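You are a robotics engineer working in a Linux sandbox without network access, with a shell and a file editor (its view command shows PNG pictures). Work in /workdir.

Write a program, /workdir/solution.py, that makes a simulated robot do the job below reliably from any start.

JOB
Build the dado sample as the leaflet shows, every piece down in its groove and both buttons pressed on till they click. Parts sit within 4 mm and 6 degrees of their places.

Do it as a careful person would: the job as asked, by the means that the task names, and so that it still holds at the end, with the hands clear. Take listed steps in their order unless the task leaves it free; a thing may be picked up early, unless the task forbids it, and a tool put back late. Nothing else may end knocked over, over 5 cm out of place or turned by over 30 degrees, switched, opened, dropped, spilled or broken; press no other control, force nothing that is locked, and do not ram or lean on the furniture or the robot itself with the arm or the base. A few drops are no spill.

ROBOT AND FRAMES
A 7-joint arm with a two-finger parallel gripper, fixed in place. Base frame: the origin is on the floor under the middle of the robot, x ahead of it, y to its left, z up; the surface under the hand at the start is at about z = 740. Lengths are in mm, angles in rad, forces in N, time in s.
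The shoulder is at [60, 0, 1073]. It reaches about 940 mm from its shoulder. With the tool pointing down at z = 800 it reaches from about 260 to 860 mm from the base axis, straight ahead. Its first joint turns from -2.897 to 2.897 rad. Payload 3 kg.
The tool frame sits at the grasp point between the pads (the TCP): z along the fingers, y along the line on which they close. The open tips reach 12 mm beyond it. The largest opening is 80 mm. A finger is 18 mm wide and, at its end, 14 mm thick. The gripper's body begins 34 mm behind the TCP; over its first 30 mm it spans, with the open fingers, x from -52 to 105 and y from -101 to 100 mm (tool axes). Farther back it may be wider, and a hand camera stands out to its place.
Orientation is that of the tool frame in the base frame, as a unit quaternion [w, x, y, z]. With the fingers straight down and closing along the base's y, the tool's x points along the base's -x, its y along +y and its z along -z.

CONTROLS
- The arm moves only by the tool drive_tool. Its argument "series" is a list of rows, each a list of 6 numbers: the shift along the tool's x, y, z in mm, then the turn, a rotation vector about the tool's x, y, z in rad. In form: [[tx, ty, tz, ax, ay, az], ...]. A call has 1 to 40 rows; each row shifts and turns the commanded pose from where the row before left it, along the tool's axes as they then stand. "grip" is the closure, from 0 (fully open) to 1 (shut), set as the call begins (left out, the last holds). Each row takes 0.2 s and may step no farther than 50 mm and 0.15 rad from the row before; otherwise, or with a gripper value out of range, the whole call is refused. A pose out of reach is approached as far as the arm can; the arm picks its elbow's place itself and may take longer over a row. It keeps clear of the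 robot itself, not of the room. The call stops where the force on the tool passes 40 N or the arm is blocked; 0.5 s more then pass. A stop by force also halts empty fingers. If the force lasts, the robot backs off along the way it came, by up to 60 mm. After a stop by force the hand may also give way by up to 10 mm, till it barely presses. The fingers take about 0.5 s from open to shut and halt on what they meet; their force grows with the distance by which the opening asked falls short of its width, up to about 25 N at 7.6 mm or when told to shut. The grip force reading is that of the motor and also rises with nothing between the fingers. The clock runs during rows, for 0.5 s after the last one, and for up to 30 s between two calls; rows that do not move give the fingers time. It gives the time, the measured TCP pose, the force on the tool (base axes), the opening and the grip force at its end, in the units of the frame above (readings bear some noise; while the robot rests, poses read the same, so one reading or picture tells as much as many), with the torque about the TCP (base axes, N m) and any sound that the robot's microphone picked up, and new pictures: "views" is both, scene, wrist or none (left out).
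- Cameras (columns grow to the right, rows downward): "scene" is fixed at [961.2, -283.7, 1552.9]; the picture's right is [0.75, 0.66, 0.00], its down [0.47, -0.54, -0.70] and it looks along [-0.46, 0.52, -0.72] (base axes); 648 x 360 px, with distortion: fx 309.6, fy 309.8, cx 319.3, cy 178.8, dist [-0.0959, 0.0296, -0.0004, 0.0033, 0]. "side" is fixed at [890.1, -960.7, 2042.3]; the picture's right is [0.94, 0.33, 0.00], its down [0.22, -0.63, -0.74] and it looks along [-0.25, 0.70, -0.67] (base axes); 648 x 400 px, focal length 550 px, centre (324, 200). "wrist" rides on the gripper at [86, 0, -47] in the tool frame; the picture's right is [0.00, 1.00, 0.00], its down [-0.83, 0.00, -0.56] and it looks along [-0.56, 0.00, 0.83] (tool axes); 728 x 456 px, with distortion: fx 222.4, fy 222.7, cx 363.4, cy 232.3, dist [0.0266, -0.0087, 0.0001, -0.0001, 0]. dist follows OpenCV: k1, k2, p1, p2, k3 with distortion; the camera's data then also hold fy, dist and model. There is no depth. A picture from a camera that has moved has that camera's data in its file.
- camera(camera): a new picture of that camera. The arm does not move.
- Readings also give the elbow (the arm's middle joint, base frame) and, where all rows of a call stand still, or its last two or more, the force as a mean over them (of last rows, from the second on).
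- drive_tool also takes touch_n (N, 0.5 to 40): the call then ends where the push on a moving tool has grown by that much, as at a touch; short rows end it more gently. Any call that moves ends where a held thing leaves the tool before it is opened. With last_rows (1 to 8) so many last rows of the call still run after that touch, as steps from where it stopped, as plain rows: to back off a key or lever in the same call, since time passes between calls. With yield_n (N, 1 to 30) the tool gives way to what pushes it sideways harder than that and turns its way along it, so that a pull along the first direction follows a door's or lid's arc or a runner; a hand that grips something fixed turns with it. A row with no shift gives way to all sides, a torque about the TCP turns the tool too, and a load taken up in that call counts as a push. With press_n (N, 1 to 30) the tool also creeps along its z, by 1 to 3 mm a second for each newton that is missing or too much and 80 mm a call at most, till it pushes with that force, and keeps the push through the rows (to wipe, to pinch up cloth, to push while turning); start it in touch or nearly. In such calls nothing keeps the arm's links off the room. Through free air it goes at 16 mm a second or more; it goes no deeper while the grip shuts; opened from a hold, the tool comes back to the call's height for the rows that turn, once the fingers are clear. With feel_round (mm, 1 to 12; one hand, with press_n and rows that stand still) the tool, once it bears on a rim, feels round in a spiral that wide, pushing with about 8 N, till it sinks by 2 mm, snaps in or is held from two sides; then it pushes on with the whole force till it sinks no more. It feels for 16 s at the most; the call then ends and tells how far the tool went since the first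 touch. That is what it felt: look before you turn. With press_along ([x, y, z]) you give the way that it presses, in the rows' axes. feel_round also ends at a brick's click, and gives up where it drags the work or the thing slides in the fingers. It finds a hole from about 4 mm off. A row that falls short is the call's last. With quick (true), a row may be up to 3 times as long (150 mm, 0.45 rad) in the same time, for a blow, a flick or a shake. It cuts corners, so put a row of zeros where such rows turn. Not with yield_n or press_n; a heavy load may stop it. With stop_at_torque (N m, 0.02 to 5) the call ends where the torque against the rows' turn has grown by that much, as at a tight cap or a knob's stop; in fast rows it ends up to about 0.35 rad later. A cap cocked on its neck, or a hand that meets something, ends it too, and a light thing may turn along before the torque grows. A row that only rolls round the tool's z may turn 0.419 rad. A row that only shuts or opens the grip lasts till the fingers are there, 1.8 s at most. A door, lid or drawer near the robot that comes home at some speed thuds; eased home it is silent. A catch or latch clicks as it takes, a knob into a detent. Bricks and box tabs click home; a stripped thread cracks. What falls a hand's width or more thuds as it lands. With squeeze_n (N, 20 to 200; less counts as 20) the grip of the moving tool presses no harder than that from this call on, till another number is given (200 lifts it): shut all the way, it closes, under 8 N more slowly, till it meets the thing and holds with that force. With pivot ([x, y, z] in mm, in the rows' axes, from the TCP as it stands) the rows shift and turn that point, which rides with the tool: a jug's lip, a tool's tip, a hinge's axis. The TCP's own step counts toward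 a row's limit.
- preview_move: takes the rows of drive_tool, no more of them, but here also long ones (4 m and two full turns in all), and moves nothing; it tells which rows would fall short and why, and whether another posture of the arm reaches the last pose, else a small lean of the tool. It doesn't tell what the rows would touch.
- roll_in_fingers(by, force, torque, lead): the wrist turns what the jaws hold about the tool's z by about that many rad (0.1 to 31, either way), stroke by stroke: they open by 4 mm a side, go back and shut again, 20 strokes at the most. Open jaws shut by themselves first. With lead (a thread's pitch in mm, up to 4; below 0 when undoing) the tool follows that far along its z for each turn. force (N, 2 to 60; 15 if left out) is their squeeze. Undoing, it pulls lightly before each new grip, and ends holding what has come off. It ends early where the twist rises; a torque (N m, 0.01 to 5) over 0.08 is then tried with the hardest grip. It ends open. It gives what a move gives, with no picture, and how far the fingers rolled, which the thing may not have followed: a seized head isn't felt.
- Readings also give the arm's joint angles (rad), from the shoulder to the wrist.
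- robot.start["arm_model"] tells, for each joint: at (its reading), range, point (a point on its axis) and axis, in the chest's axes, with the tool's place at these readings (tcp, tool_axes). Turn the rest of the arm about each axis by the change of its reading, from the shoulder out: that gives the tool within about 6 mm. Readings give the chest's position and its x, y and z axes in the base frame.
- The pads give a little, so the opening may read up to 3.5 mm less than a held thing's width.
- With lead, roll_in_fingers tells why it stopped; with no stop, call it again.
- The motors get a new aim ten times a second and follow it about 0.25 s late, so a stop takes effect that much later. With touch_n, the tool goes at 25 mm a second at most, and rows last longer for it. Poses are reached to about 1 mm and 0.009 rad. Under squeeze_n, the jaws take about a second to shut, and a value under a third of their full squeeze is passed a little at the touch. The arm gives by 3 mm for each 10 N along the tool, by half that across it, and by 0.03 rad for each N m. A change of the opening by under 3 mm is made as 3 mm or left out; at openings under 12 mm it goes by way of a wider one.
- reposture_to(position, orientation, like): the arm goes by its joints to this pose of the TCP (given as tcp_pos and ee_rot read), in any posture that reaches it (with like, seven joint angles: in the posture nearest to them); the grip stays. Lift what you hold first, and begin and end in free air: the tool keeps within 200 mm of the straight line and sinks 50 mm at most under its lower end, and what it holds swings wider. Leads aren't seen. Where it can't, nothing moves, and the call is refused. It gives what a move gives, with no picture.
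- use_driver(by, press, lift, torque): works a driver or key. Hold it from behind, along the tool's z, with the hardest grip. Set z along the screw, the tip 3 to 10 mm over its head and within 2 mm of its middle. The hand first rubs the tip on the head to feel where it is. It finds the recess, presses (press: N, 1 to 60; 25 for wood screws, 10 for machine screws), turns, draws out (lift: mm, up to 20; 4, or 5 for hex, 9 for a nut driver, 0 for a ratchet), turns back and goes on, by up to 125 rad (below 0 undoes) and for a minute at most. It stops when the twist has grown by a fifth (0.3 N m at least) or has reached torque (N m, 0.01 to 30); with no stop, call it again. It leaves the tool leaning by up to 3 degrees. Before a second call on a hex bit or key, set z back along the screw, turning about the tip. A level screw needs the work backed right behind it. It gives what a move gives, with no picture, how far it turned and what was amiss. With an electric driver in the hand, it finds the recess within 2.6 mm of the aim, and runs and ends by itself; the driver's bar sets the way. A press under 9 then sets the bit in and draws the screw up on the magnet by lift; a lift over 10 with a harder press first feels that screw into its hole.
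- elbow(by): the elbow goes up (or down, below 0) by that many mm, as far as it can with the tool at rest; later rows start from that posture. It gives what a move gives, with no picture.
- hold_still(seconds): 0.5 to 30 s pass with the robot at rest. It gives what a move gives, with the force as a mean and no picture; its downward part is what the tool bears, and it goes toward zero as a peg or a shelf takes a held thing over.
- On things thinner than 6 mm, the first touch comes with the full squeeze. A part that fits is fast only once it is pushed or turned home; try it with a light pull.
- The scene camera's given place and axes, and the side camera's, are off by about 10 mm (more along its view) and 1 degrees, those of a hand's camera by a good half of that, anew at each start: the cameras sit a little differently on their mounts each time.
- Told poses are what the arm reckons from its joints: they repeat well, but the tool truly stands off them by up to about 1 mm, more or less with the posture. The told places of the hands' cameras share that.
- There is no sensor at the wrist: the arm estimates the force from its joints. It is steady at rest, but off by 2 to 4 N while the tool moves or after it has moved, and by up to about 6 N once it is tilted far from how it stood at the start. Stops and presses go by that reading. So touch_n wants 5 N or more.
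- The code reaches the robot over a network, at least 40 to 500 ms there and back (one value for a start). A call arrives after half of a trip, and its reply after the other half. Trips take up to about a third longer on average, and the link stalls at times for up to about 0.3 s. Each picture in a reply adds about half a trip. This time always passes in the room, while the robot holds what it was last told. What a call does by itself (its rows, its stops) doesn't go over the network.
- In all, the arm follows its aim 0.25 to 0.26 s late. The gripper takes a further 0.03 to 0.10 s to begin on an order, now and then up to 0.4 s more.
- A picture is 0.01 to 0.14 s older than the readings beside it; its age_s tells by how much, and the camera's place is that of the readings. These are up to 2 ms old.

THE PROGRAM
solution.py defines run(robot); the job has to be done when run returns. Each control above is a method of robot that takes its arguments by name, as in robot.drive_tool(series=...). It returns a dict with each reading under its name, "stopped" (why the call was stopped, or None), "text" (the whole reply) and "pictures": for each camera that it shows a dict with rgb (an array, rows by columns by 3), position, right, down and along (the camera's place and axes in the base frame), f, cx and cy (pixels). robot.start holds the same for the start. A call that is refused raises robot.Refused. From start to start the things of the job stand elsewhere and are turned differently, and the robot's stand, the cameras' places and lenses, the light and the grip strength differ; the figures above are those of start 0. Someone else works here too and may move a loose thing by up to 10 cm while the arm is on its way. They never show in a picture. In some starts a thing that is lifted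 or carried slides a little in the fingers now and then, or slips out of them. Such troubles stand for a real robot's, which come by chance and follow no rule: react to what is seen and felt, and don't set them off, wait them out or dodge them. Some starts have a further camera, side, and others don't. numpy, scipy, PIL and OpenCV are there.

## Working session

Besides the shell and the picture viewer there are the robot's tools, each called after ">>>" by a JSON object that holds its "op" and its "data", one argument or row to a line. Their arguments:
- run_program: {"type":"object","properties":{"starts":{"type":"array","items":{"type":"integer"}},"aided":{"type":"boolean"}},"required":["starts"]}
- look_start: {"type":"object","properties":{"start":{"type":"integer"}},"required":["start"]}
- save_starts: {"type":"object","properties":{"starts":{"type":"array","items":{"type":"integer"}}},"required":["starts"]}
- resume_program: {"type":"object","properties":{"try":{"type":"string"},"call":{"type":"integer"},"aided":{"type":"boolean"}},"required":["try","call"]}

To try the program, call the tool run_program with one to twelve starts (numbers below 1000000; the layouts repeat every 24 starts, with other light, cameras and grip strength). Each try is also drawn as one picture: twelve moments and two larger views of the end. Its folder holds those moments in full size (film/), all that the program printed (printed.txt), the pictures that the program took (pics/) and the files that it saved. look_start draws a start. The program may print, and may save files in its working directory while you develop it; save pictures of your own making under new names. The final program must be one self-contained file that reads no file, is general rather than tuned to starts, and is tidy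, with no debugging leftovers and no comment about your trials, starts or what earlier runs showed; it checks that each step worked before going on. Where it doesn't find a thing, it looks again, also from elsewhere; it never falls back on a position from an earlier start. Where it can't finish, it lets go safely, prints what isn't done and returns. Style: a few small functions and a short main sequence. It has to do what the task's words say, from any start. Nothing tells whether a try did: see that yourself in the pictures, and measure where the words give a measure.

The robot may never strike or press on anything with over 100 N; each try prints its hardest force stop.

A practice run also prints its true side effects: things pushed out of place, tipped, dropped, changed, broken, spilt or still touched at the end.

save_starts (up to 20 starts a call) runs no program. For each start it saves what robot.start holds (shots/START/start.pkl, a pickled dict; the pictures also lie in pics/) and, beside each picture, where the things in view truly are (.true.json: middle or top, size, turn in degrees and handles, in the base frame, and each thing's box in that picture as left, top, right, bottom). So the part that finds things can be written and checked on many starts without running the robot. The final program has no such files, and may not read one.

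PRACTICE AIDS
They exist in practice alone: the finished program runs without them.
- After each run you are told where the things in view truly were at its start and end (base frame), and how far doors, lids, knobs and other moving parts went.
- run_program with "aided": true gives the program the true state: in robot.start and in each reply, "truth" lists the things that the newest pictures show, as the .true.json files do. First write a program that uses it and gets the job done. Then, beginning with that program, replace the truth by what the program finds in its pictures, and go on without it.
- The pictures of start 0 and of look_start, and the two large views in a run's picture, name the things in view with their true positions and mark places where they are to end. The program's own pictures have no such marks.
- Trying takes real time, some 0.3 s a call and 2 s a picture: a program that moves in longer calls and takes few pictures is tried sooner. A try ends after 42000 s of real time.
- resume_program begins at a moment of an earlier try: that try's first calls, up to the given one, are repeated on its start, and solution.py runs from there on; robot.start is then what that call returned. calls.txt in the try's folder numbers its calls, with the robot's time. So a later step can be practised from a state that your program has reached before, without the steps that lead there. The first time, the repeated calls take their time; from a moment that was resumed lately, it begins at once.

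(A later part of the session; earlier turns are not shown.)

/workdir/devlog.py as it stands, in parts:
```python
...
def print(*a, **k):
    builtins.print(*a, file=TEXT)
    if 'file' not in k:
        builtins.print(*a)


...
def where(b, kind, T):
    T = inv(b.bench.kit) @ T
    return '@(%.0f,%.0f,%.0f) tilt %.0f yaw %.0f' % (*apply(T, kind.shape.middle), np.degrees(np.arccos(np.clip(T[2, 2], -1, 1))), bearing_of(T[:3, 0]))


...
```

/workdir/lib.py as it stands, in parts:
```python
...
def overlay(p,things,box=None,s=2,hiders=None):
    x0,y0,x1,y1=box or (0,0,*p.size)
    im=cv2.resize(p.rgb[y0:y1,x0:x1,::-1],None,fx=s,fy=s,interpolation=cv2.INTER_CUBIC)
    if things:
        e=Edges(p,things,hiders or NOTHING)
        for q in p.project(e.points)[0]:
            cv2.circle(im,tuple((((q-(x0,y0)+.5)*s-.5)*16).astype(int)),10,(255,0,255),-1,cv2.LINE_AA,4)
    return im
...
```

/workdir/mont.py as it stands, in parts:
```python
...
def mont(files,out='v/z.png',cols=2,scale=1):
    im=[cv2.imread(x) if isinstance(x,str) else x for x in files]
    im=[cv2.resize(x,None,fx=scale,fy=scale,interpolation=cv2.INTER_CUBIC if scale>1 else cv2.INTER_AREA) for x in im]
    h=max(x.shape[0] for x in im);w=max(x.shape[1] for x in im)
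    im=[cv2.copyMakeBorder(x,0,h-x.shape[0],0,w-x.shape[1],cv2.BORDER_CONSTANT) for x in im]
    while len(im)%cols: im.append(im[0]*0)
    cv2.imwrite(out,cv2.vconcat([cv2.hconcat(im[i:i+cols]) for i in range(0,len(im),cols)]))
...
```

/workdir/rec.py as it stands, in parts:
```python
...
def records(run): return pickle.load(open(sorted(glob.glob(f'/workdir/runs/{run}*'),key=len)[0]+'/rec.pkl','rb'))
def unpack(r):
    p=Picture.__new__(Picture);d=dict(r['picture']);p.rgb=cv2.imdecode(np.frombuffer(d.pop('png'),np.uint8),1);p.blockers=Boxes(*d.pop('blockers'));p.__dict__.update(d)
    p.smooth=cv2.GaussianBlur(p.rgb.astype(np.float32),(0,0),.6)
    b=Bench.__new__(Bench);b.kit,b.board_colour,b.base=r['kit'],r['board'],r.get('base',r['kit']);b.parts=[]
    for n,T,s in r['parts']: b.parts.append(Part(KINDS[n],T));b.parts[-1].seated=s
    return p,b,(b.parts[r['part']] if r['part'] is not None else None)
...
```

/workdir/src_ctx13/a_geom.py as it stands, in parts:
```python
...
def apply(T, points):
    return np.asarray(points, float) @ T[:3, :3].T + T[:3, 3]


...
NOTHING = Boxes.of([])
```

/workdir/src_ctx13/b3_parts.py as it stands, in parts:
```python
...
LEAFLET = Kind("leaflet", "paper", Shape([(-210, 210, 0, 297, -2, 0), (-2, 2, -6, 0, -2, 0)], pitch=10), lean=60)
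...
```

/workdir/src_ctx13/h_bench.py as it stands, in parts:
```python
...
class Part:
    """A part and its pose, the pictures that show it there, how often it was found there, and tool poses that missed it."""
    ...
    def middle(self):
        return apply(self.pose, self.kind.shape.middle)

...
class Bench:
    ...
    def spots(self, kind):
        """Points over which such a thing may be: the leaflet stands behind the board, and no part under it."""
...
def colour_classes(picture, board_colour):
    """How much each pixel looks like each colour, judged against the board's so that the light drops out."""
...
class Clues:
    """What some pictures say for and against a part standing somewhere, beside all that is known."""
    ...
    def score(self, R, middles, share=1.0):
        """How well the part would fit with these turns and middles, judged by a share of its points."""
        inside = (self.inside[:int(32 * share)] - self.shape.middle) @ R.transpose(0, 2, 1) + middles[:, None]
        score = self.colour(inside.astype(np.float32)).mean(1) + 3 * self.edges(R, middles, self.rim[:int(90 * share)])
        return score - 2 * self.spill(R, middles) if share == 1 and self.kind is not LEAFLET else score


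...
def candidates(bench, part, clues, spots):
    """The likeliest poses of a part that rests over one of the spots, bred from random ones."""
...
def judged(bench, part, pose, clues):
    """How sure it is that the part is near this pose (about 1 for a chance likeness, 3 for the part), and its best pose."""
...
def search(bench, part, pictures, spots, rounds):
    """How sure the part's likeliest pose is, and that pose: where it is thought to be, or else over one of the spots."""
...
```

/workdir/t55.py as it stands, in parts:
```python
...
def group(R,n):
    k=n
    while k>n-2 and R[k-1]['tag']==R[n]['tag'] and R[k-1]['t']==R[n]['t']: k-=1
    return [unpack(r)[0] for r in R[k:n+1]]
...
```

```bash
cd /workdir && cat src/b2_kit.py src/b3_parts.py; ls runs/032_start32/pics | grep scene
```

```text
# ---------------------------------------------------------------- the kit (mm; x along the base, y to its back, z up from the board)

def both_ends(span):
    return [span, (-span[1], -span[0], *span[2:])]


TABLE_Z, BOARD_THICK = 740.0, 12.0
RACK_X, RACK_YS = 265.0, (-200, -140, -80, -20)
BOARD_SPAN = (-430, 430, -265, 65, -BOARD_THICK, 0)
TABLE_SPAN = (-610, 610, -322, 505, -BOARD_THICK - 40, -BOARD_THICK)
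BOARD = Shape([BOARD_SPAN])
FITTINGS = Shape(
    [BOARD_SPAN, *both_ends((235, 295, -225, 25, 0, 18)), *both_ends((334.5, 386.5, -98, -62, 0, 14)),
     *both_ends((334.5, 386.5, -16, 36, 0, 22))],
    [*[s for y in RACK_YS for s in both_ends((244, 286, y - 6.6, y + 6.6, 0, 18))],
     *both_ends((344.2, 376.6, -88.6, -71.4, 0, 14)), *both_ends((351, 370, -2.6, 22.6, 0, 22))], pitch=4,
    bulk=both_ends((98, 122, -85.4, -79, 0, 13)) + both_ends((98, 122, -105, -98.6, 0, 13)))
BASE = Shape(
    [(-185, 185, -55, 40, 0, 30)],
    [(-146.5, 146.5, -6.6, 6.6, 18, 30), (-136.8, 136.8, -23, -9.8, 20, 30), (-133.8, 133.8, -41, -25.8, 25, 30),
     *both_ends((146.5, 165.5, -12.5, 12.5, 8, 30)), *both_ends((139.9, 172.1, -35.6, -18.4, 20, 30))], pitch=3)


class Kind:
    """A sort of part. Its origin is the middle of its foot, z is up and its front looks to -y.

    spots: x, y and z values of where the pads may sit. alike: turns that leave it as it was.
    flips: turns after which it fills about the same room. faces: the ways in which it comes to rest.
    ends: the ways in which it only just stands.
    """

    def __init__(self, name, colour, shape, spots=(), alike=(), lean=None):
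        self.name, self.colour, self.shape, self.spots, self.round = name, colour, shape, spots, len(alike) > 1
        self.long = shape.size[0] > 100
        self.alike, self.flips = [np.eye(4)] + [self.about_middle(turn) for turn in alike], [np.eye(4)]
        for R in () if lean else Rotation.create_group("O").as_matrix():
            flip = self.about_middle(frame(rot=R))
            if np.abs(np.abs(R) @ shape.size - shape.size).max() < 6.5 and not any(self.same(flip, f) for f in self.flips):
                self.flips.append(flip)
        ups = [turned(X, lean)] if lean else [turned(X, a) for a in (0, 90, 180, 270)] + [turned(Y, 90), turned(Y, 270)]
        self.faces = [up[:3, :3] for up in ups if lean or self.round or self.footing(up) > 1 / 12]
        self.ends = [up[:3, :3] for up in ups if self.long and 1 / 25 < self.footing(up) <= 1 / 12]

    def footing(self, turn):
        """The angle by which the part, put down turned like this, may be tipped before it falls over."""
        corners = apply(turn, self.shape.corners - self.shape.middle)
        foot = corners[corners[:, 2] < corners[:, 2].min() + 0.1, :2]
        margin = min(*foot.max(0), *-foot.min(0))
        return (margin > 3.5) * margin / corners[:, 2].max()

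    def same(self, A, B, mm=3.0, degrees=10.0):
        """Whether two poses of such a part are as good as one."""
        A, B = (T @ frame(self.shape.middle) for T in (A, B))
        if self.round:
            return apart(A, B)[0] < mm and A[:3, 2] @ B[:3, 2] > np.cos(np.radians(degrees))
        return any(np.less(apart(A @ frame(rot=like[:3, :3]), B), (mm, degrees)).all() for like in self.alike)

    def down_in(self, pose, home):
        """Whether a part in this pose is at home with all of its foot."""
        rise = (apply(pose, self.shape.corners) - home[:3, 3]) @ home[:3, 2]
        return self.same(pose, home, 4, 6) and rise.max() < self.shape.size[2] + 3

    def unrolled(self, pose):
        """The same pose, with a round part that lies on its side turned so that its x axis is level."""
        on_side = self.round and abs(pose[2, 2]) < 0.8
        return pose @ turned(Z, on_side * np.degrees(np.arctan2(-pose[2, 0], pose[2, 1])))

    def about_middle(self, turn):
        return frame(self.shape.middle) @ turn @ frame(-self.shape.middle)


SHOE = Kind("shoe moulding", "cream",
            Shape(hulls=[prism([(7, 0), (-7, 0), (-7, 9), (-4.4, 14.4), (1.6, 18.3), (7, 19)], 133)], pitch=1.5),
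            ((52, -52, 80, -80), (-3.5,), (15.5, 11)))
SKIRTING = Kind("skirting board", "green",
                Shape(hulls=[prism([(6, 0), (-6, 0), (-6, 38.3), (2, 48), (6, 48)], 136)], pitch=1.5,
                      bulk=[(-136, 136, -6, 6, 0, 41), (-136, 136, -3.8, 6, 41, 44.5), (-136, 136, -1, 6, 44.5, 48)]),
                ((55, -55, 85, -85), (-4.5, 4.5), (35, 24)))
POST = Kind("post", "cream",
            Shape([(-18, 18, -15, 15, 22, 150), (-9, 9, -12, 12, 0, 22)], both_ends((9, 18, -6.5, 6.5, 22, 150)),
                  [lathe([(5, 150), (5, 175.5), (3, 178)])], pitch=2),
            ((0, -10, 10, -17, 17), (0, -7, 7, -14, 14), (144, 120, 95, 65, 40, 26)), [turned(Z, 180)])
PLINTH = Kind("plinth block", "green",
              Shape(hulls=[prism([(6, 0), (-6, 0)], 13.5) + prism([(8, 2), (-8, 2), (-8, 59), (8, 59)], 15.5)
                           + prism([(5, 62), (-5, 62)], 12.3)], pitch=2),
              ((0, -7, 7, -15, 15), (0, -4, 4, -7.5, 7.5), (52, 56, 44, 31, 18, 7)), [turned(Z, 180)])
BEADBOARD = Kind("beadboard", "green",
                 Shape([(-20.2, 6, -6, 6, 0, 122), (6, 15.2, -4.3, 4.3, 0, 122), (15.2, 20.2, -1.9, 1.9, 0, 122)],
                       [(-20.2, -14.7, -2.6, 2.6, 0, 122)],
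                       [[(x, side * y, z) for x, y in ((7.6, 6), (12, 6), (15.1, 4.2)) for side in (-1, 1) for z in (0, 122)]], pitch=2),
                 ((-2, -7, 4, -16, 11), (0, -4, 4, -7.5, 7.5), (112, 100, 80, 61, 119)), [turned(X, 180)])
TOP_RAIL = Kind("top rail", "cream",
                Shape([(-136.5, 136.5, -12, 12, 0, 28), (-145, 145, -5.5, 5.5, 14, 28)], [(-136.5, 136.5, -6.6, 6.6, 0, 10)],
                      pitch=2),
                ((55, -55, 85, -85), (-4, 4), (17, 21, 9)), [turned(Z, 180)])
CHAIR_RAIL = Kind("chair rail", "green",
                  Shape(hulls=[prism([(18, 0), (-17, 0), (-28, 9.3), (-28, 14.3), (-23.7, 18), (18, 18)], 185)],
                        holes=[(x, 0, z, 5.8, up) for x in (-156, 156) for z, up in ((18, 1), (0, -1))]),
                  ((0,), (-5,), (12, 15, 18, 20, 6, 0)))
BUTTON = Kind("button", "red",
              Shape(hulls=[lathe([(11, 0), (11, 12.6), (10.6, 13.6), (7.4, 16.9), (6.5, 17.3)])], holes=[(0, 0, 0, 5, -1)]),
              ((0,), (0, -3, 3, -6, 6), (11.5, 14, 6.5, 3, 16.5, 0, -3)), [turned(Z, angle) for angle in range(30, 360, 30)])
LEAFLET = Kind("leaflet", "paper", Shape([(-210, 210, 0, 297, -2, 0), (-2, 2, -6, 0, -2, 0)], pitch=10), lean=60)


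# The leaflet's steps: what, where its foot belongs, and the heights above that at which it enters something.
STEPS = [(SHOE, (0, -33.4, 25), (5,)), (SKIRTING, (0, -16.4, 20), (10,)),
         *[(POST, (x, 0, 8), (38, 22)) for x in (-156, 156)], *[(PLINTH, (x, -27, 20), (138, 10)) for x in (-156, 156)],
         (BEADBOARD, (-126, 0, 18), (140, 12)), *[(BEADBOARD, (x, 0, 18), (122, 12)) for x in range(-90, 91, 36)],
         (BEADBOARD, (126, 0, 18), (140, 122, 12)), (TOP_RAIL, (0, 0, 130), (28, 14)), (CHAIR_RAIL, (0, 0, 158), (28,)),
         *[(BUTTON, (x, 0, 176), (10,)) for x in (-156, 156)]]
000_scene.json
000_scene.png
726_scene.json
726_scene.png
784_scene.json
784_scene.png
955_scene.json
955_scene.png
```

```bash
cd /workdir && cat > t74.py <<'E'
import glob,re,numpy as np,collections
rows=collections.defaultdict(list)
for f in sorted(glob.glob('runs/03[02]_*/log.txt')+glob.glob('runs/029_*/log.txt')):
    at=None
    for l in open(f):
        w=l.split()
        if ' plan ' in l and ' at [' in l:
            at=re.search(r'at \[([^\]]*)\] w(\d+)',l); lean=re.search(r'lean (\S+)/',l).group(1)
        if ' down ' in l and '[' in l and '|' in l:
            d=[float(x) for x in re.search(r'\[([^\]]*)\]',l).group(1).replace('|',' ').split()]
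        if ' grip ' in l and '|' in l:
            g=[float(x) for x in re.search(r'\[([^\]]*)\]',l).group(1).replace('|',' ').split()]
            rows[(w[3],at.group(1).split()[2],at.group(2),abs(int(lean)))].append((*d,*g,float(w[-2]),f[5:16],w[1]))
for k,v in sorted(rows.items()):
    if len(v)<4: continue
    a=np.array([r[:13] for r in v]); dz=a[:,8]-a[:,2]
    print(k,len(v),'dz mean %.2f sd %.2f min %.1f'%(dz.mean(),dz.std(),dz.min()),'open %.1f±%.1f'%(a[:,12].mean(),a[:,12].std()), 'n<-0.6:',(dz<-0.6).sum())
v=[r for k,v in rows.items() if k[0]=='beadb' for r in v]
for r in sorted(v,key=lambda r:r[8]-r[2])[:14]: print(r)
E
python t74.py
```

```text
('beadb', '115.', '12', 0) 195 dz mean -0.16 sd 0.24 min -1.6 open 11.8±0.3 n<-0.6: 5
('beadb', '115.', '12', 10) 40 dz mean -0.09 sd 0.12 min -0.5 open 12.0±0.1 n<-0.6: 0
('beadb', '115.', '40', 0) 76 dz mean -0.10 sd 0.23 min -1.0 open 40.6±0.2 n<-0.6: 2
('butto', '17.', '22', 0) 43 dz mean -0.05 sd 0.08 min -0.2 open 20.8±0.3 n<-0.6: 0
('chair', '15.', '46', 0) 17 dz mean -0.02 sd 0.08 min -0.2 open 45.4±0.1 n<-0.6: 0
('plint', '54.', '31', 35) 53 dz mean -0.07 sd 0.18 min -0.9 open 30.3±0.1 n<-0.6: 1
('plint', '55.', '16', 0) 12 dz mean -0.08 sd 0.15 min -0.5 open 15.4±0.1 n<-0.6: 0
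('plint', '55.', '16', 10) 4 dz mean -0.15 sd 0.09 min -0.2 open 15.4±0.1 n<-0.6: 0
('plint', '55.', '31', 0) 9 dz mean -0.02 sd 0.27 min -0.5 open 30.3±0.1 n<-0.6: 0
('plint', '58.', '31', 35) 7 dz mean -0.03 sd 0.09 min -0.2 open 30.0±0.1 n<-0.6: 0
('post', '146.', '30', 35) 4 dz mean -0.05 sd 0.11 min -0.2 open 29.9±0.0 n<-0.6: 0
('post', '147.', '30', 0) 29 dz mean -0.10 sd 0.15 min -0.4 open 29.5±0.1 n<-0.6: 0
('post', '147.', '30', 20) 5 dz mean -0.20 sd 0.14 min -0.4 open 29.8±0.1 n<-0.6: 0
('post', '147.', '36', 0) 10 dz mean -0.07 sd 0.10 min -0.3 open 35.8±0.1 n<-0.6: 0
('post', '147.', '36', 20) 4 dz mean -0.07 sd 0.13 min -0.2 open 35.8±0.1 n<-0.6: 0
('shoe', '18.', '14', 0) 33 dz mean -0.14 sd 0.15 min -0.3 open 13.0±0.1 n<-0.6: 0
('skirt', '38.', '12', 0) 34 dz mean -0.10 sd 0.17 min -0.5 open 11.6±0.1 n<-0.6: 0
('top', '24.', '24', 0) 25 dz mean -0.03 sd 0.13 min -0.2 open 23.6±0.1 n<-0.6: 0
(0.3, -0.2, -0.1, 1.0, -1.0, -1.0, 0.2, 0.3, -1.7, -0.0, 5.0, -1.0, 11.8, '032_start32', '1098')
(0.3, -0.1, 0.4, -3.0, -3.0, 1.0, 0.4, -0.3, -1.0, -2.0, 1.0, -7.0, 11.3, '032_start17', '1238')
(0.5, 0.5, -0.1, 4.0, 3.0, 2.0, -0.0, 0.9, -1.4, 1.0, -4.0, 3.0, 11.3, '032_start40', '995')
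(-0.1, -0.3, 0.4, -1.0, 1.0, 0.0, 0.1, -0.2, -0.7, 2.0, -2.0, 2.0, 11.3, '032_start15', '808')
(-0.2, 0.0, 0.3, -0.0, -3.0, 3.0, -0.7, 0.1, -0.7, 4.0, -3.0, 3.0, 40.4, '029_start13', '498')
(0.4, 0.1, 0.1, 3.0, 3.0, -2.0, 0.4, 0.3, -0.6, -5.0, 1.0, -0.0, 40.3, '032_start26', '417')
(-0.1, -0.3, 0.2, -1.0, -3.0, 5.0, -0.7, -0.0, -0.4, -5.0, 7.0, 5.0, 11.3, '029_start17', '758')
(-0.1, 0.1, 0.3, -2.0, -5.0, -2.0, -0.3, 0.0, -0.3, -1.0, -6.0, -2.0, 40.6, '030_start19', '629')
(-0.5, 0.4, 0.1, 2.0, 1.0, -2.0, -0.2, 0.5, -0.5, 2.0, 1.0, -2.0, 11.7, '032_start35', '1331')
(0.3, 0.2, 0.2, -0.0, -1.0, 2.0, 0.0, 0.3, -0.3, -0.0, -1.0, 2.0, 40.3, '029_start1/', '416')
(-0.1, -0.1, 0.2, -4.0, -1.0, -1.0, 0.2, 0.1, -0.3, 2.0, 3.0, -3.0, 12.1, '030_start1/', '807')
(-0.3, 0.0, -0.1, -1.0, -5.0, 0.0, -0.3, 0.1, -0.6, 1.0, -3.0, 0.0, 11.5, '030_start13', '916')
(0.2, 0.5, -0.4, -1.0, 2.0, 0.0, 0.2, 0.5, -0.9, 1.0, -3.0, 0.0, 11.2, '030_start16', '1244')
(-0.1, 0.0, -0.5, -3.0, 0.0, -5.0, -0.7, -0.3, -1.0, -3.0, 0.0, -5.0, 11.1, '030_start7/', '1370')
```

```bash
cd /workdir && cat src/c_arm.py | sed -n 1,45p; cat sh.py | head -40
```

```text
# ---------------------------------------------------------------- the arm

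HEAD, WRIST_OFFSET = 207.0, 88.0  # the sixth joint lies this far behind and beside the TCP
ROBOT_FOOT = Boxes.of([(-150, 200, -150, 150, 0, 1250)])
PALM = Boxes.of([(-21, 21, -102, 102, -46, -34), (-26, 26, -104, 104, -62, -46), (-32, 32, -104, 104, -105, -62),
                 (-52, -30, -18, 18, -84, -41), (70, 108, -18, 18, -80, -38), (20, 90, -8, 8, -108, -58),
                 (-45, 45, -45, 45, -165, -100), (-33, 33, -100, 0, -145, -100)])
OPEN_TIPS = Shape(hulls=[list(itertools.product((8.98, 9), (49.2 * side, 54.15 * side), (-5.7, 9.3))) for side in (-1, 1)],
                  pitch=2)


def finger_boxes(opening):
    rows = []
    for side in (-1, 1):
        for half, inner, outer, z0, z1 in ((9, 0, 14.5, -6, 12), (10, 1, 21, -13, -6), (10.5, 3, 27, -36, -13)):
            rows.append((-half, half, side * (opening / 2 + inner), side * (opening / 2 + outer), z0, z1))
    return Boxes.of(rows)


def tips_at(point, turn, opening):
    """The tool's pose, turned like this, that has the middle of the fingers' lowest face or edge at a point."""
    tips = finger_boxes(opening).at(turn).corners()
    return shifted(turn, point - tips[tips[:, 2] < tips[:, 2].min() + 0.1].mean(0))


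@functools.lru_cache
def hand_boxes(opening):
    return Boxes.join([PALM, finger_boxes(opening)])


class Kinematics:
    """The arm's joints, from the model that the robot tells."""

    def __init__(self, start):
        model = start["arm_model"]
        chest = frame(start["chest position"], np.array(start["chest axes"]).T)
        self.at = np.array(model["at"])
        self.low, self.high = np.array(model["range"]).T
        self.points = apply(chest, model["point"])
        self.axes = unit(np.array(model["axis"]) @ chest[:3, :3].T)
        self.tool = chest @ frame(model["tcp"], Rotation.from_matrix(np.array(model["tool_axes"]).T).as_matrix())

    def chain(self, q):
from rec import *
# sh.py run:idx[:what] ...   optional env S (scale), W (half window round the part)
ims=[]
for a in sys.argv[1:]:
    run,i,*w=a.split(':');r=records(run)[int(i)];p,b,part=unpack(r);W=int(os.environ.get('W',0))
    box=around(p,part.middle,W) if W else None
    if w and w[0]=='all': im=show(r,box,float(os.environ.get('S',1)),'all')
    else: im=overlay(p,None if w else [part.body],box,float(os.environ.get('S',1)),b.boxes(part).grown(-.3))
    cv2.putText(im,a,(4,14),0,.5,(0,255,255));ims.append(im)
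mont(ims,cols=int(os.environ.get('C',2)))
```

```bash
cd /workdir && grep -n "butto\|leafl\|Trying\|kit " runs/032_start35/log.txt | cut -c1-170 | head -34; echo; grep -v "held\|peck" runs/032_start46/log.txt | cut -c1-170 | sed -n '1,48p'
```

```text
1:  62   59    kit  7 0.42 [-1.7 5.9 -10.5|-2 7 -17] [2.7 4.2 0.2|0 -0 -0]
2:  73   59    stock leafl 2.4 @(-332,184,120) tilt 60 yaw -6
11: 372   59    stock butto 2.9 @(-283,-296,-3) tilt 180 yaw -60
12: 393   59    stock butto 2.3 @(308,92,-3) tilt 0 yaw 57
21: 482  166 #14 locate butto 2.9 @(309,92,-3) tilt 0 yaw 56 moved 0.3
22: 484  166    plan butto lean 20/20 gap 2.0/2.5 at [ 0. -4. 17.] w22 @(-412,-116,9) tilt 0 yaw 180 BLOCKED by bead,bead,bead
29: 521  201    plan butto lean 20/20 gap 2.0/2.5 at [ 0. -4. 17.] w22 @(-412,-116,9) tilt 0 yaw 180 BLOCKED by bead,bead
36: 558  239    plan butto lean 20/20 gap 2.0/2.5 at [ 0. -4. 17.] w22 @(-412,-116,9) tilt 0 yaw 180 BLOCKED by bead
43: 597  281    plan butto lean 20/20 gap 2.0/2.5 at [ 0. -4. 17.] w22 @(-412,-116,9) tilt 0 yaw 180
44: 603  290 #21 hover butto 0.47 0.00 [-0.0 0.0 0.0|-0 -0 -12]
45: 624  317 #24 locate butto 3.2 @(305,181,-3) tilt 0 yaw -37 moved 88.9
46: 638  336 #27 locate butto 3.2 @(304,181,-3) tilt 0 yaw -37 moved 0.3
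47: 638  336    plan butto []
48:Trying again: there is no way to take the button
49: 645  344    plan butto []
50:Trying again: there is no way to take the button
51: 651  349    plan butto []
52:Trying again: there is no way to take the button
229:1993 1658 #120 locate butto 3.3 @(-283,-295,-3) tilt 180 yaw -62 moved 0.2
230:1996 1658    plan butto lean -20/43 gap 2.8/2.0 at [ 0. -4.  0.] w22 @(-265,-200,27) tilt 117 yaw 90
231:2003 1672 #121 hover butto 0.44 0.23 [0.2 0.1 -0.2|0 -0 23]
232:2006 1678    down butto [0.1 0.3 -0.0|5 -4 3] None 30.4
233:2007 1679    grip butto [-0.0 0.4 -0.1|5 -4 3] 20.5 43.4
234:2024 1693 #122 held butto 0.17 [-0.3 -0.0 -0.3|0 0 0] 0.20/0.12/0.17 0.18/0.17/0.16 0.37/0.25/0.28 2.0 [-7.9 0.0 5.7|-0 191 -0] base 0.00 [-0.0 -0.0 0.0|-0 0 0] [-0.2
235:2032 1700    floor butto [-0.3 0.1 -0.0|-4 -3 1] True
236:2054 1722 #125 locate butto 2.1 @(-263,-201,26) tilt 78 yaw -14 moved 2.3
237:2055 1722    plan butto lean -15/36 gap 3.7/5.4 at [ 0. -9. 13.] w22 @(-4,-156,13) tilt 27 yaw 90
238:2063 1736 #126 hover butto 0.25 0.19 [-0.1 0.3 0.2|4 18 12]
239:2068 1747    down butto [-0.4 -0.1 -0.5|4 -2 2] None 30.4
240:2070 1748    grip butto [-1.4 0.4 -2.1|0 -6 -5] 17.7 43.9
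241:2084 1757 #127 held butto 0.04 [-0.1 0.0 -0.2|-0 -0 -0] 0.07/0.09/0.04 0.07/0.04/0.04 0.15/0.20/0.14 2.0 [-10.3 0.0 5.5|0 117 -0] base 0.28 [-0.0 -0.0 0.0|0 -0 0] [-0
242:2091 1763    floor butto [-0.1 0.7 -2.3|1 1 4] True
243:2111 1785 #130 locate butto 2.2 @(-2,-157,11) tilt 90 yaw 179 moved 1.5
244:2132 1785    plan butto lean 0/0 gap 4.8/2.8 at [ 0. -6. 12.] w22 VIA @(-265,-200,27) tilt 90 yaw -90

  62   60    kit  7 0.36 [-7.0 1.2 -16.0|3 -2 3] [1.7 4.2 0.3|-0 1 1]
  77   60    stock leafl 2.4 @(-274,169,120) tilt 60 yaw -2
  85   60    stock skirt 2.7 @(-0,-92,24) tilt 0 yaw 0
  94   60    stock chair 3.1 @(-0,-243,9) tilt 0 yaw -0
 226   60    stock top r 2.1 @(-0,-184,14) tilt 0 yaw 180
 235   60    stock shoe  2.3 @(-0,-136,10) tilt 0 yaw -0
 269   60    stock post 2.9 @(90,83,77) tilt 0 yaw -17
 295   60    stock post 2.5 @(-371,-252,89) tilt 0 yaw 26
 314   60    stock plint 3.1 @(458,-179,19) tilt 0 yaw -149
 339   60    stock plint 2.7 @(-384,-201,31) tilt 0 yaw 170
 363   60    stock butto 2.4 @(-199,-125,8) tilt 0 yaw -10
 410   60    stock butto 2.1 @(327,-141,9) tilt 0 yaw 130
 410   60 #6 survey 
 412   60    plan shoe  lean 0/0 gap 1.1/1.5 at [-52.   0.  18.] w14 @(0,-33,34) tilt 0 yaw -0
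 430  100 #7 hover shoe  0.52 0.39 [0.4 -0.1 -0.0|0 -0 2]
 434  106    down shoe  [0.1 -0.0 0.1|-1 -2 1] None 19.0
 435  107    grip shoe  [0.1 -0.1 -0.0|-1 -2 -1] 12.9 35.6
 496  156 #14 after shoe  0 0.56 [0.0 -0.5 2.2|-373 -3 -6] 0.31 0.30 0.23 0.31 0.07 0.56 base 0.35 [0.1 0.2 -0.0|-0 -0 -2]
 498  160 #15 after shoe  35 0.49 [-0.2 0.9 9.2|-2 4 4] 0.49 0.26 0.25 0.49 0.04 0.42 base 0.36 [0.0 0.1 -0.0|-0 -0 -1]
 501  165 #16 after shoe  -35 0.59 [0.3 -0.6 2.5|-368 -2 -5] 0.54 0.31 0.20 0.27 0.36 0.59 base 0.32 [0.0 0.1 -0.0|-0 -0 -2]
Trying again: the shoe moulding doesn't sit in its place
 507  174 #17 base  0.46 [0.1 -0.3 -0.0|-0 -0 -0]
 510  178 #18 base  0.46 [0.1 -0.1 -0.0|-0 -0 -0]
 527  198 #21 locate shoe  1.9 @(1,-33,35) tilt 0 yaw -0 moved 0.7
 528  198    plan skirt lean 0/0 gap 6.3/2.0 at [-55.   0.  38.] w12 @(0,-17,44) tilt 0 yaw -0
 537  214 #22 hover skirt 0.46 0.49 [-0.0 -0.2 -0.0|0 -0 0]
 544  228    down skirt [0.2 0.4 -0.2|1 5 -3] None 31.8
 546  229    grip skirt [0.2 0.5 -0.7|7 -2 -5] 11.5 36.2
 591  269 #25 after skirt 0 0.48 [-0.5 0.0 -0.2|0 3 7] 0.48 0.24 0.17 0.07 base 0.39 [0.1 0.1 -0.0|-0 -0 -0]
 594  269    plan post lean 10/10 gap 12.0/12.0 at [  0.  -1. 147.] w36 @(-156,0,97) tilt 0 yaw -0
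 602  284 #26 hover post 0.60 0.59 [0.0 -0.1 0.1|-0 0 1]
 605  293    down post [-0.9 -0.2 -0.1|-1 1 2] None 55.5
 607  295    grip post [-0.8 -0.4 -0.2|-1 1 -6] 35.7 35.5
 634  332 #29 locate post 3.1 @(209,120,3) tilt 90 yaw 89 moved 145.2
 651  359 #32 locate post 3.5 @(208,120,3) tilt 90 yaw 89 moved 0.3
 656  367 #33 base  0.42 [0.1 -0.1 -0.0|-0 0 1]
 659  372 #34 base  0.40 [-0.0 0.1 -0.0|-0 0 0]
 670  387 #37 locate post 3.6 @(208,120,3) tilt 90 yaw 89 moved 0.2
 671  387    plan post []
Trying again: there is no way to take the post
 682  403 #38 base  0.40 [0.0 -0.1 -0.0|-0 0 1]
 685  407 #39 base  0.42 [0.1 0.1 -0.0|-0 0 -0]
 698  422 #42 locate post 3.7 @(208,120,3) tilt 90 yaw 89 moved 0.1
 699  422    plan post []
Trying again: there is no way to take the post
 711  438 #43 base  0.43 [0.0 -0.1 -0.0|-0 0 0]
 714  442 #44 base  0.42 [0.0 0.1 -0.0|-0 0 -0]
 725  458 #47 locate post 3.6 @(208,120,3) tilt 90 yaw 89 moved 0.1
```

```bash
cd /workdir
grep "peck" runs/032_start46/log.txt | cut -c1-140; S=2.4 C=2 W=130 python sh.py 032_start46:14:none 032_start46:16:none 032_start46:20:none 032_start46:25:none
```

```text
 455  123    peck shoe  5 [0. 0.] [-0.2 0.1 7.4|1 4 -1] -> [0.1 0.1 3.1|0 1 -1] 3.2 True
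 469  132    peck shoe  5 [-0.7  0.1] [-0.9 0.1 7.0|5 3 -0] -> [-0.9 -0.2 2.6|-2 16 -0] 4.7 True
 484  144    peck shoe  5 [0.7 0.5] [0.7 0.3 7.5|1 4 0] -> [0.9 0.0 -0.6|2 5 0] 0.1 True
 579  257    peck skirt 10 [0. 0.] [0.3 -0.0 12.7|1 -2 -3] -> [0.4 -0.4 -1.3|0 13 -1] 0.4 True
```

View /workdir/v/z.png

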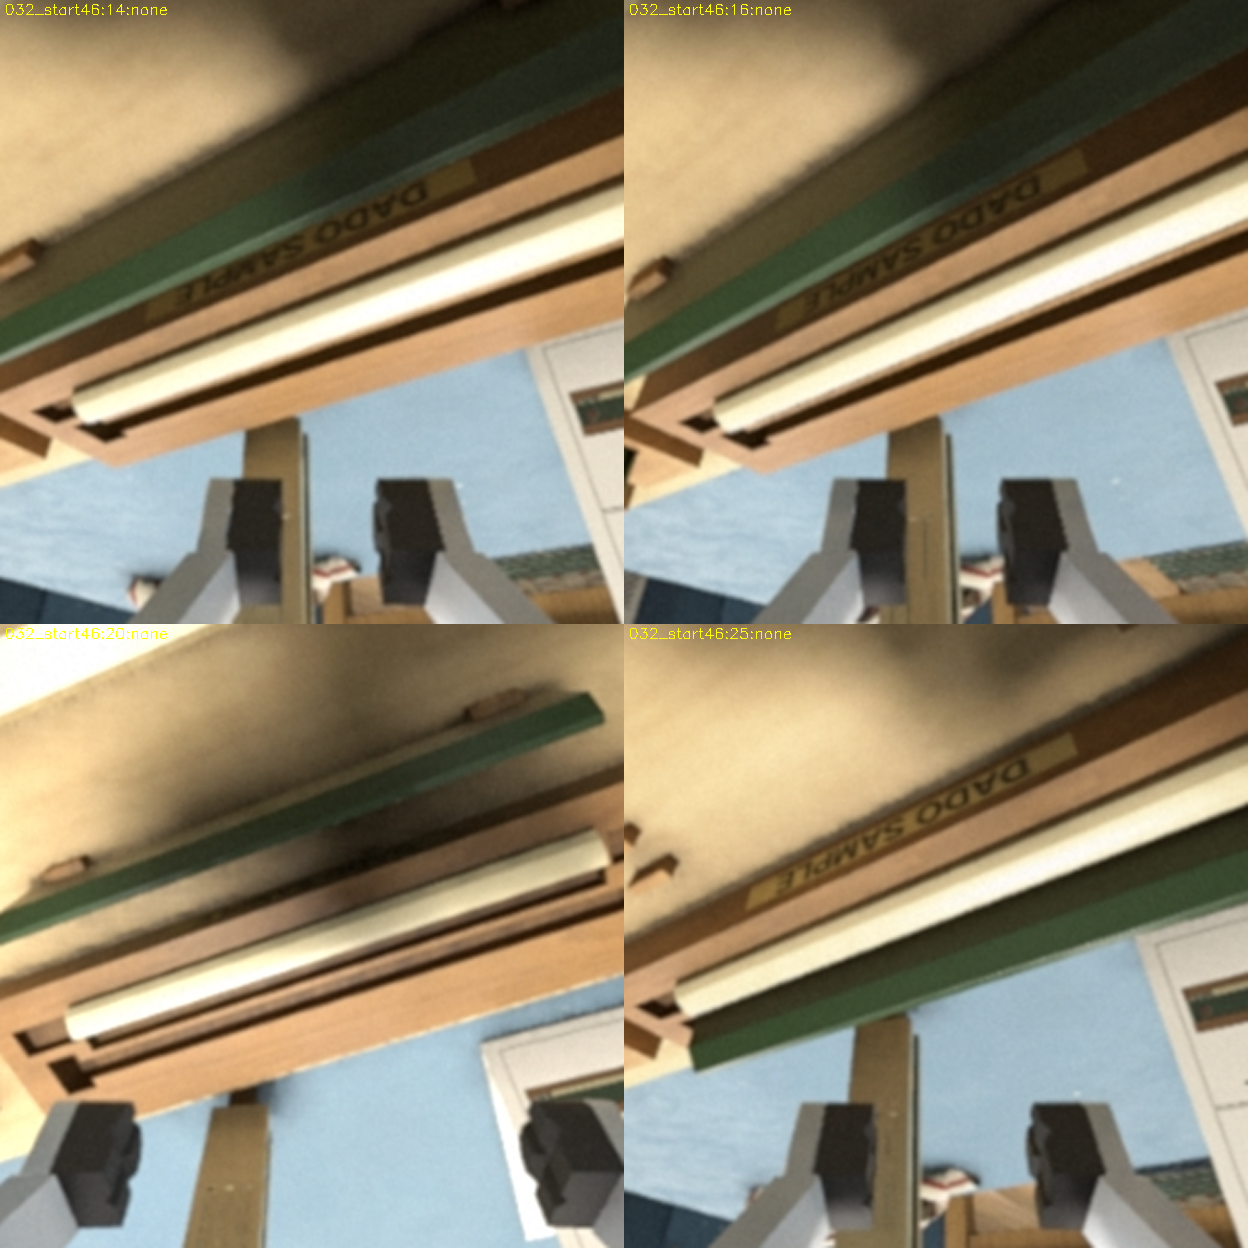

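```bash
cd /workdir && S=0.85 C=2 python sh.py 032_start32:0:all 032_start32:1:all 032_start32:2:all 032_start32:5:all; cat rec.py | head -50; cat t64.py
```

```text
from lib import *
KINDS={k.name:k for k in (LEAFLET,CHAIR_RAIL,SKIRTING,TOP_RAIL,SHOE,POST,PLINTH,BUTTON,BEADBOARD)}
def records(run): return pickle.load(open(sorted(glob.glob(f'/workdir/runs/{run}*'),key=len)[0]+'/rec.pkl','rb'))
def unpack(r):
    p=Picture.__new__(Picture);d=dict(r['picture']);p.rgb=cv2.imdecode(np.frombuffer(d.pop('png'),np.uint8),1);p.blockers=Boxes(*d.pop('blockers'));p.__dict__.update(d)
    p.smooth=cv2.GaussianBlur(p.rgb.astype(np.float32),(0,0),.6)
    b=Bench.__new__(Bench);b.kit,b.board_colour,b.base=r['kit'],r['board'],r.get('base',r['kit']);b.parts=[]
    for n,T,s in r['parts']: b.parts.append(Part(KINDS[n],T));b.parts[-1].seated=s
    return p,b,(b.parts[r['part']] if r['part'] is not None else None)
def show(r,box=None,s=1,what='all'):
    p,b,part=unpack(r)
    things={'all':[(FITTINGS,b.kit),(BASE,b.base)]+[q.body for q in b.parts if q.pose is not None],'part':[(FITTINGS,b.kit),(BASE,b.base)]+([part.body] if part and part.pose is not None else []),'none':None}[what]
    return overlay(p,things,box,s,b.boxes(part).grown(-.3))
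def revive(run,n):
    """an offline Builder at record n"""
    r=records(run)[n];p,b,part=unpack(r);s=int(sorted(glob.glob(f'/workdir/runs/{run}*'),key=len)[0].split('start')[1].split('_')[0])
    st=survey(s%24)[0]
    if os.path.exists(f'/workdir/shots/{s}/start.pkl'): st=pickle.load(open(f'/workdir/shots/{s}/start.pkl','rb'))
    B=Builder.__new__(Builder);B.bench=b;B.arm=Arm(type('R',(),dict(start=st)));B.arm.mount,B.arm.drift=r['mount'],r['drift']
    T=inv(r['drift'])@p.tool;x,y,z,w=Rotation.from_matrix(T[:3,:3]).as_quat()
    B.arm.reply=dict(tcp_pos=T[:3,3],ee_rot=[w,x,y,z],gripper_width=80,t=0,stopped=None);B.arm.reply['joint angles']=r['q']
    B.grasp=r['grasp'];B.held=None if r['held'] is None else b.parts[r['held']]
    return B,part,p
if __name__=='__main__':
    R=records(sys.argv[1]);a=sys.argv
    box=eval(a[5]) if len(a)>5 else None
    mont([show(R[int(i)],box,float(a[3]) if len(a)>3 else 1,a[4] if len(a)>4 else 'all') for i in a[2].split(',')],cols=int(a[6]) if len(a)>6 else min(2,len(a[2].split(','))))
# stock regression on recorded surveys
from rec import *
RUNS=['030_start%d'%s for s in (0,1,7,9,11,12,13,15,16,17,19,20)]+['029_start6','029_start21']
for run in RUNS[int(sys.argv[1])::2]:
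    R=records(run);S=[r for r in R if r['tag']=='survey'];S=[r for r in S if r['t']==S[0]['t']]
    P=[unpack(r)[0] for r in S];_,old,_=unpack(S[0]);_,b,_=unpack(S[0])
    b.parts=b.parts[:8];t0=time.time();out=[]
    for kind in (LEAFLET, SKIRTING, CHAIR_RAIL, TOP_RAIL, SHOE, POST, POST, PLINTH, PLINTH, BUTTON, BUTTON):
        part = Part(kind, b.kit @ frame(STORE[kind] * Y) if kind in STORE else None)
        sure, part.pose = search(b, part, P, b.spots(kind), 4);b.parts.append(part)
        o=[q for q in old.parts if q.kind is kind and q.pose is not None]
        d=min([np.linalg.norm(q.middle-part.middle) for q in o] or [-1])
        same=any(kind.same(q.pose,part.pose,6,12) for q in o)
        out.append('%s %.1f'%(kind.name[:4],sure)+('' if same else '(d%.0f %s)'%(d,where(type('B',(),dict(bench=b)),kind,part.pose))))
    print(run,'%.0fs'%(time.time()-t0),' '.join(out),flush=True)
    print('    old',' '.join('%s %s'%(l.split()[3][:4],l.split('@')[0].split()[-1]) for l in open(glob.glob(f'runs/{run}/log.txt')[0]) if ' stock ' in l),flush=True)
```

View /workdir/v/z.png

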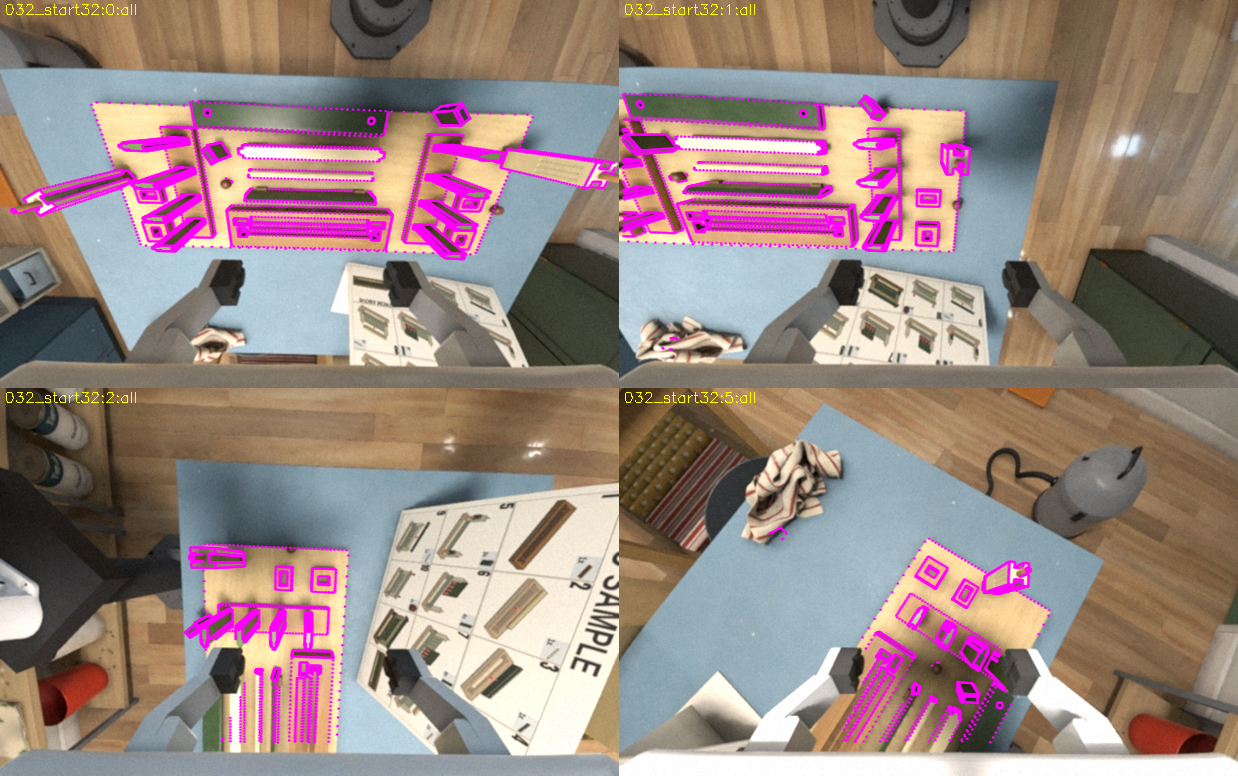

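```bash
cd /workdir && export OMP_NUM_THREADS=1 && grep -h "stock leafl" runs/032*/log.txt runs/030*/log.txt | cut -c1-80 | awk '{print $5,$6,$10}' | tr '\n' ';'; cat > t75.py <<'E'
from rec import *
R=records('032_start32');S=[r for r in R if r['tag']=='survey'][:7]
P=[unpack(r)[0] for r in S];_,b,_=unpack(S[0]);b.parts=b.parts[:8]
B=type('B',(),dict(bench=b))
part=Part(LEAFLET);clues=Clues(b,part,P)
print(b.board_colour)
for k in range(2):
  for pose in candidates(b,part,clues,b.spots(LEAFLET)):
    s,T=judged(b,part,pose,clues);print('%.2f'%s,where(B,LEAFLET,pose),where(B,LEAFLET,T),clues.score(T[None,:3,:3],apply(T,LEAFLET.shape.middle[None])))
ims=[]
for i in (1,2):
    c=colour_classes(P[i],b.board_colour);ims+=[overlay(P[i],[(LEAFLET.shape,T)],None,.8,NOTHING),cv2.resize((np.dstack([c['paper'],c['paper'],c['blue']])*255).astype(np.uint8),None,fx=.8,fy=.8)]
mont(ims,cols=2)
E
python t75.py
```

```text
2.6 @(-275,202,120) -5;2.6 @(-246,207,120) 11;2.3 @(-295,174,120) 3;2.2 @(-286,216,120) 5;2.4 @(-271,218,120) -8;2.7 @(-259,219,120) 12;1.2 @(-372,243,120) 136;2.1 @(-327,167,120) -0;2.4 @(-332,184,120) -6;2.2 @(-323,199,120) 5;2.4 @(-274,169,120) -2;2.5 @(-319,216,120) -13;2.4 @(-278,221,120) 13;2.4 @(-343,176,120) -2;2.4 @(-331,184,120) -6;2.6 @(-275,202,120) -5;2.3 @(-321,177,120) 5;2.5 @(-246,207,120) 11;2.3 @(-322,199,120) 5;2.3 @(-295,174,120) 3;2.1 @(-314,183,120) 1;2.4 @(-329,196,120) -5;2.4 @(-265,211,120) 3;2.8 @(-262,190,120) 7;[236.18 200.15 149.81]
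-1.29 @(-303,202,102) tilt 63 yaw -10 @(-303,203,102) tilt 60 yaw -10 [1.36]
-0.15 @(-315,259,110) tilt 59 yaw 130 @(-324,267,110) tilt 59 yaw 130 [0.98]
1.18 @(-379,251,115) tilt 61 yaw 136 @(-372,243,120) tilt 60 yaw 136 [0.88]
-1.68 @(-339,233,109) tilt 62 yaw 144 @(-341,235,110) tilt 62 yaw 144 [0.94]
2.49 @(-301,213,118) tilt 60 yaw -10 @(-301,215,120) tilt 60 yaw -10 [1.22]
1.05 @(-339,219,113) tilt 59 yaw 143 @(-341,218,120) tilt 60 yaw 143 [0.79]
-2.39 @(-338,254,102) tilt 60 yaw 136 @(-339,255,104) tilt 60 yaw 136 [1.02]
1.12 @(-435,260,114) tilt 61 yaw 134 @(-442,265,120) tilt 60 yaw 134 [0.78]
```

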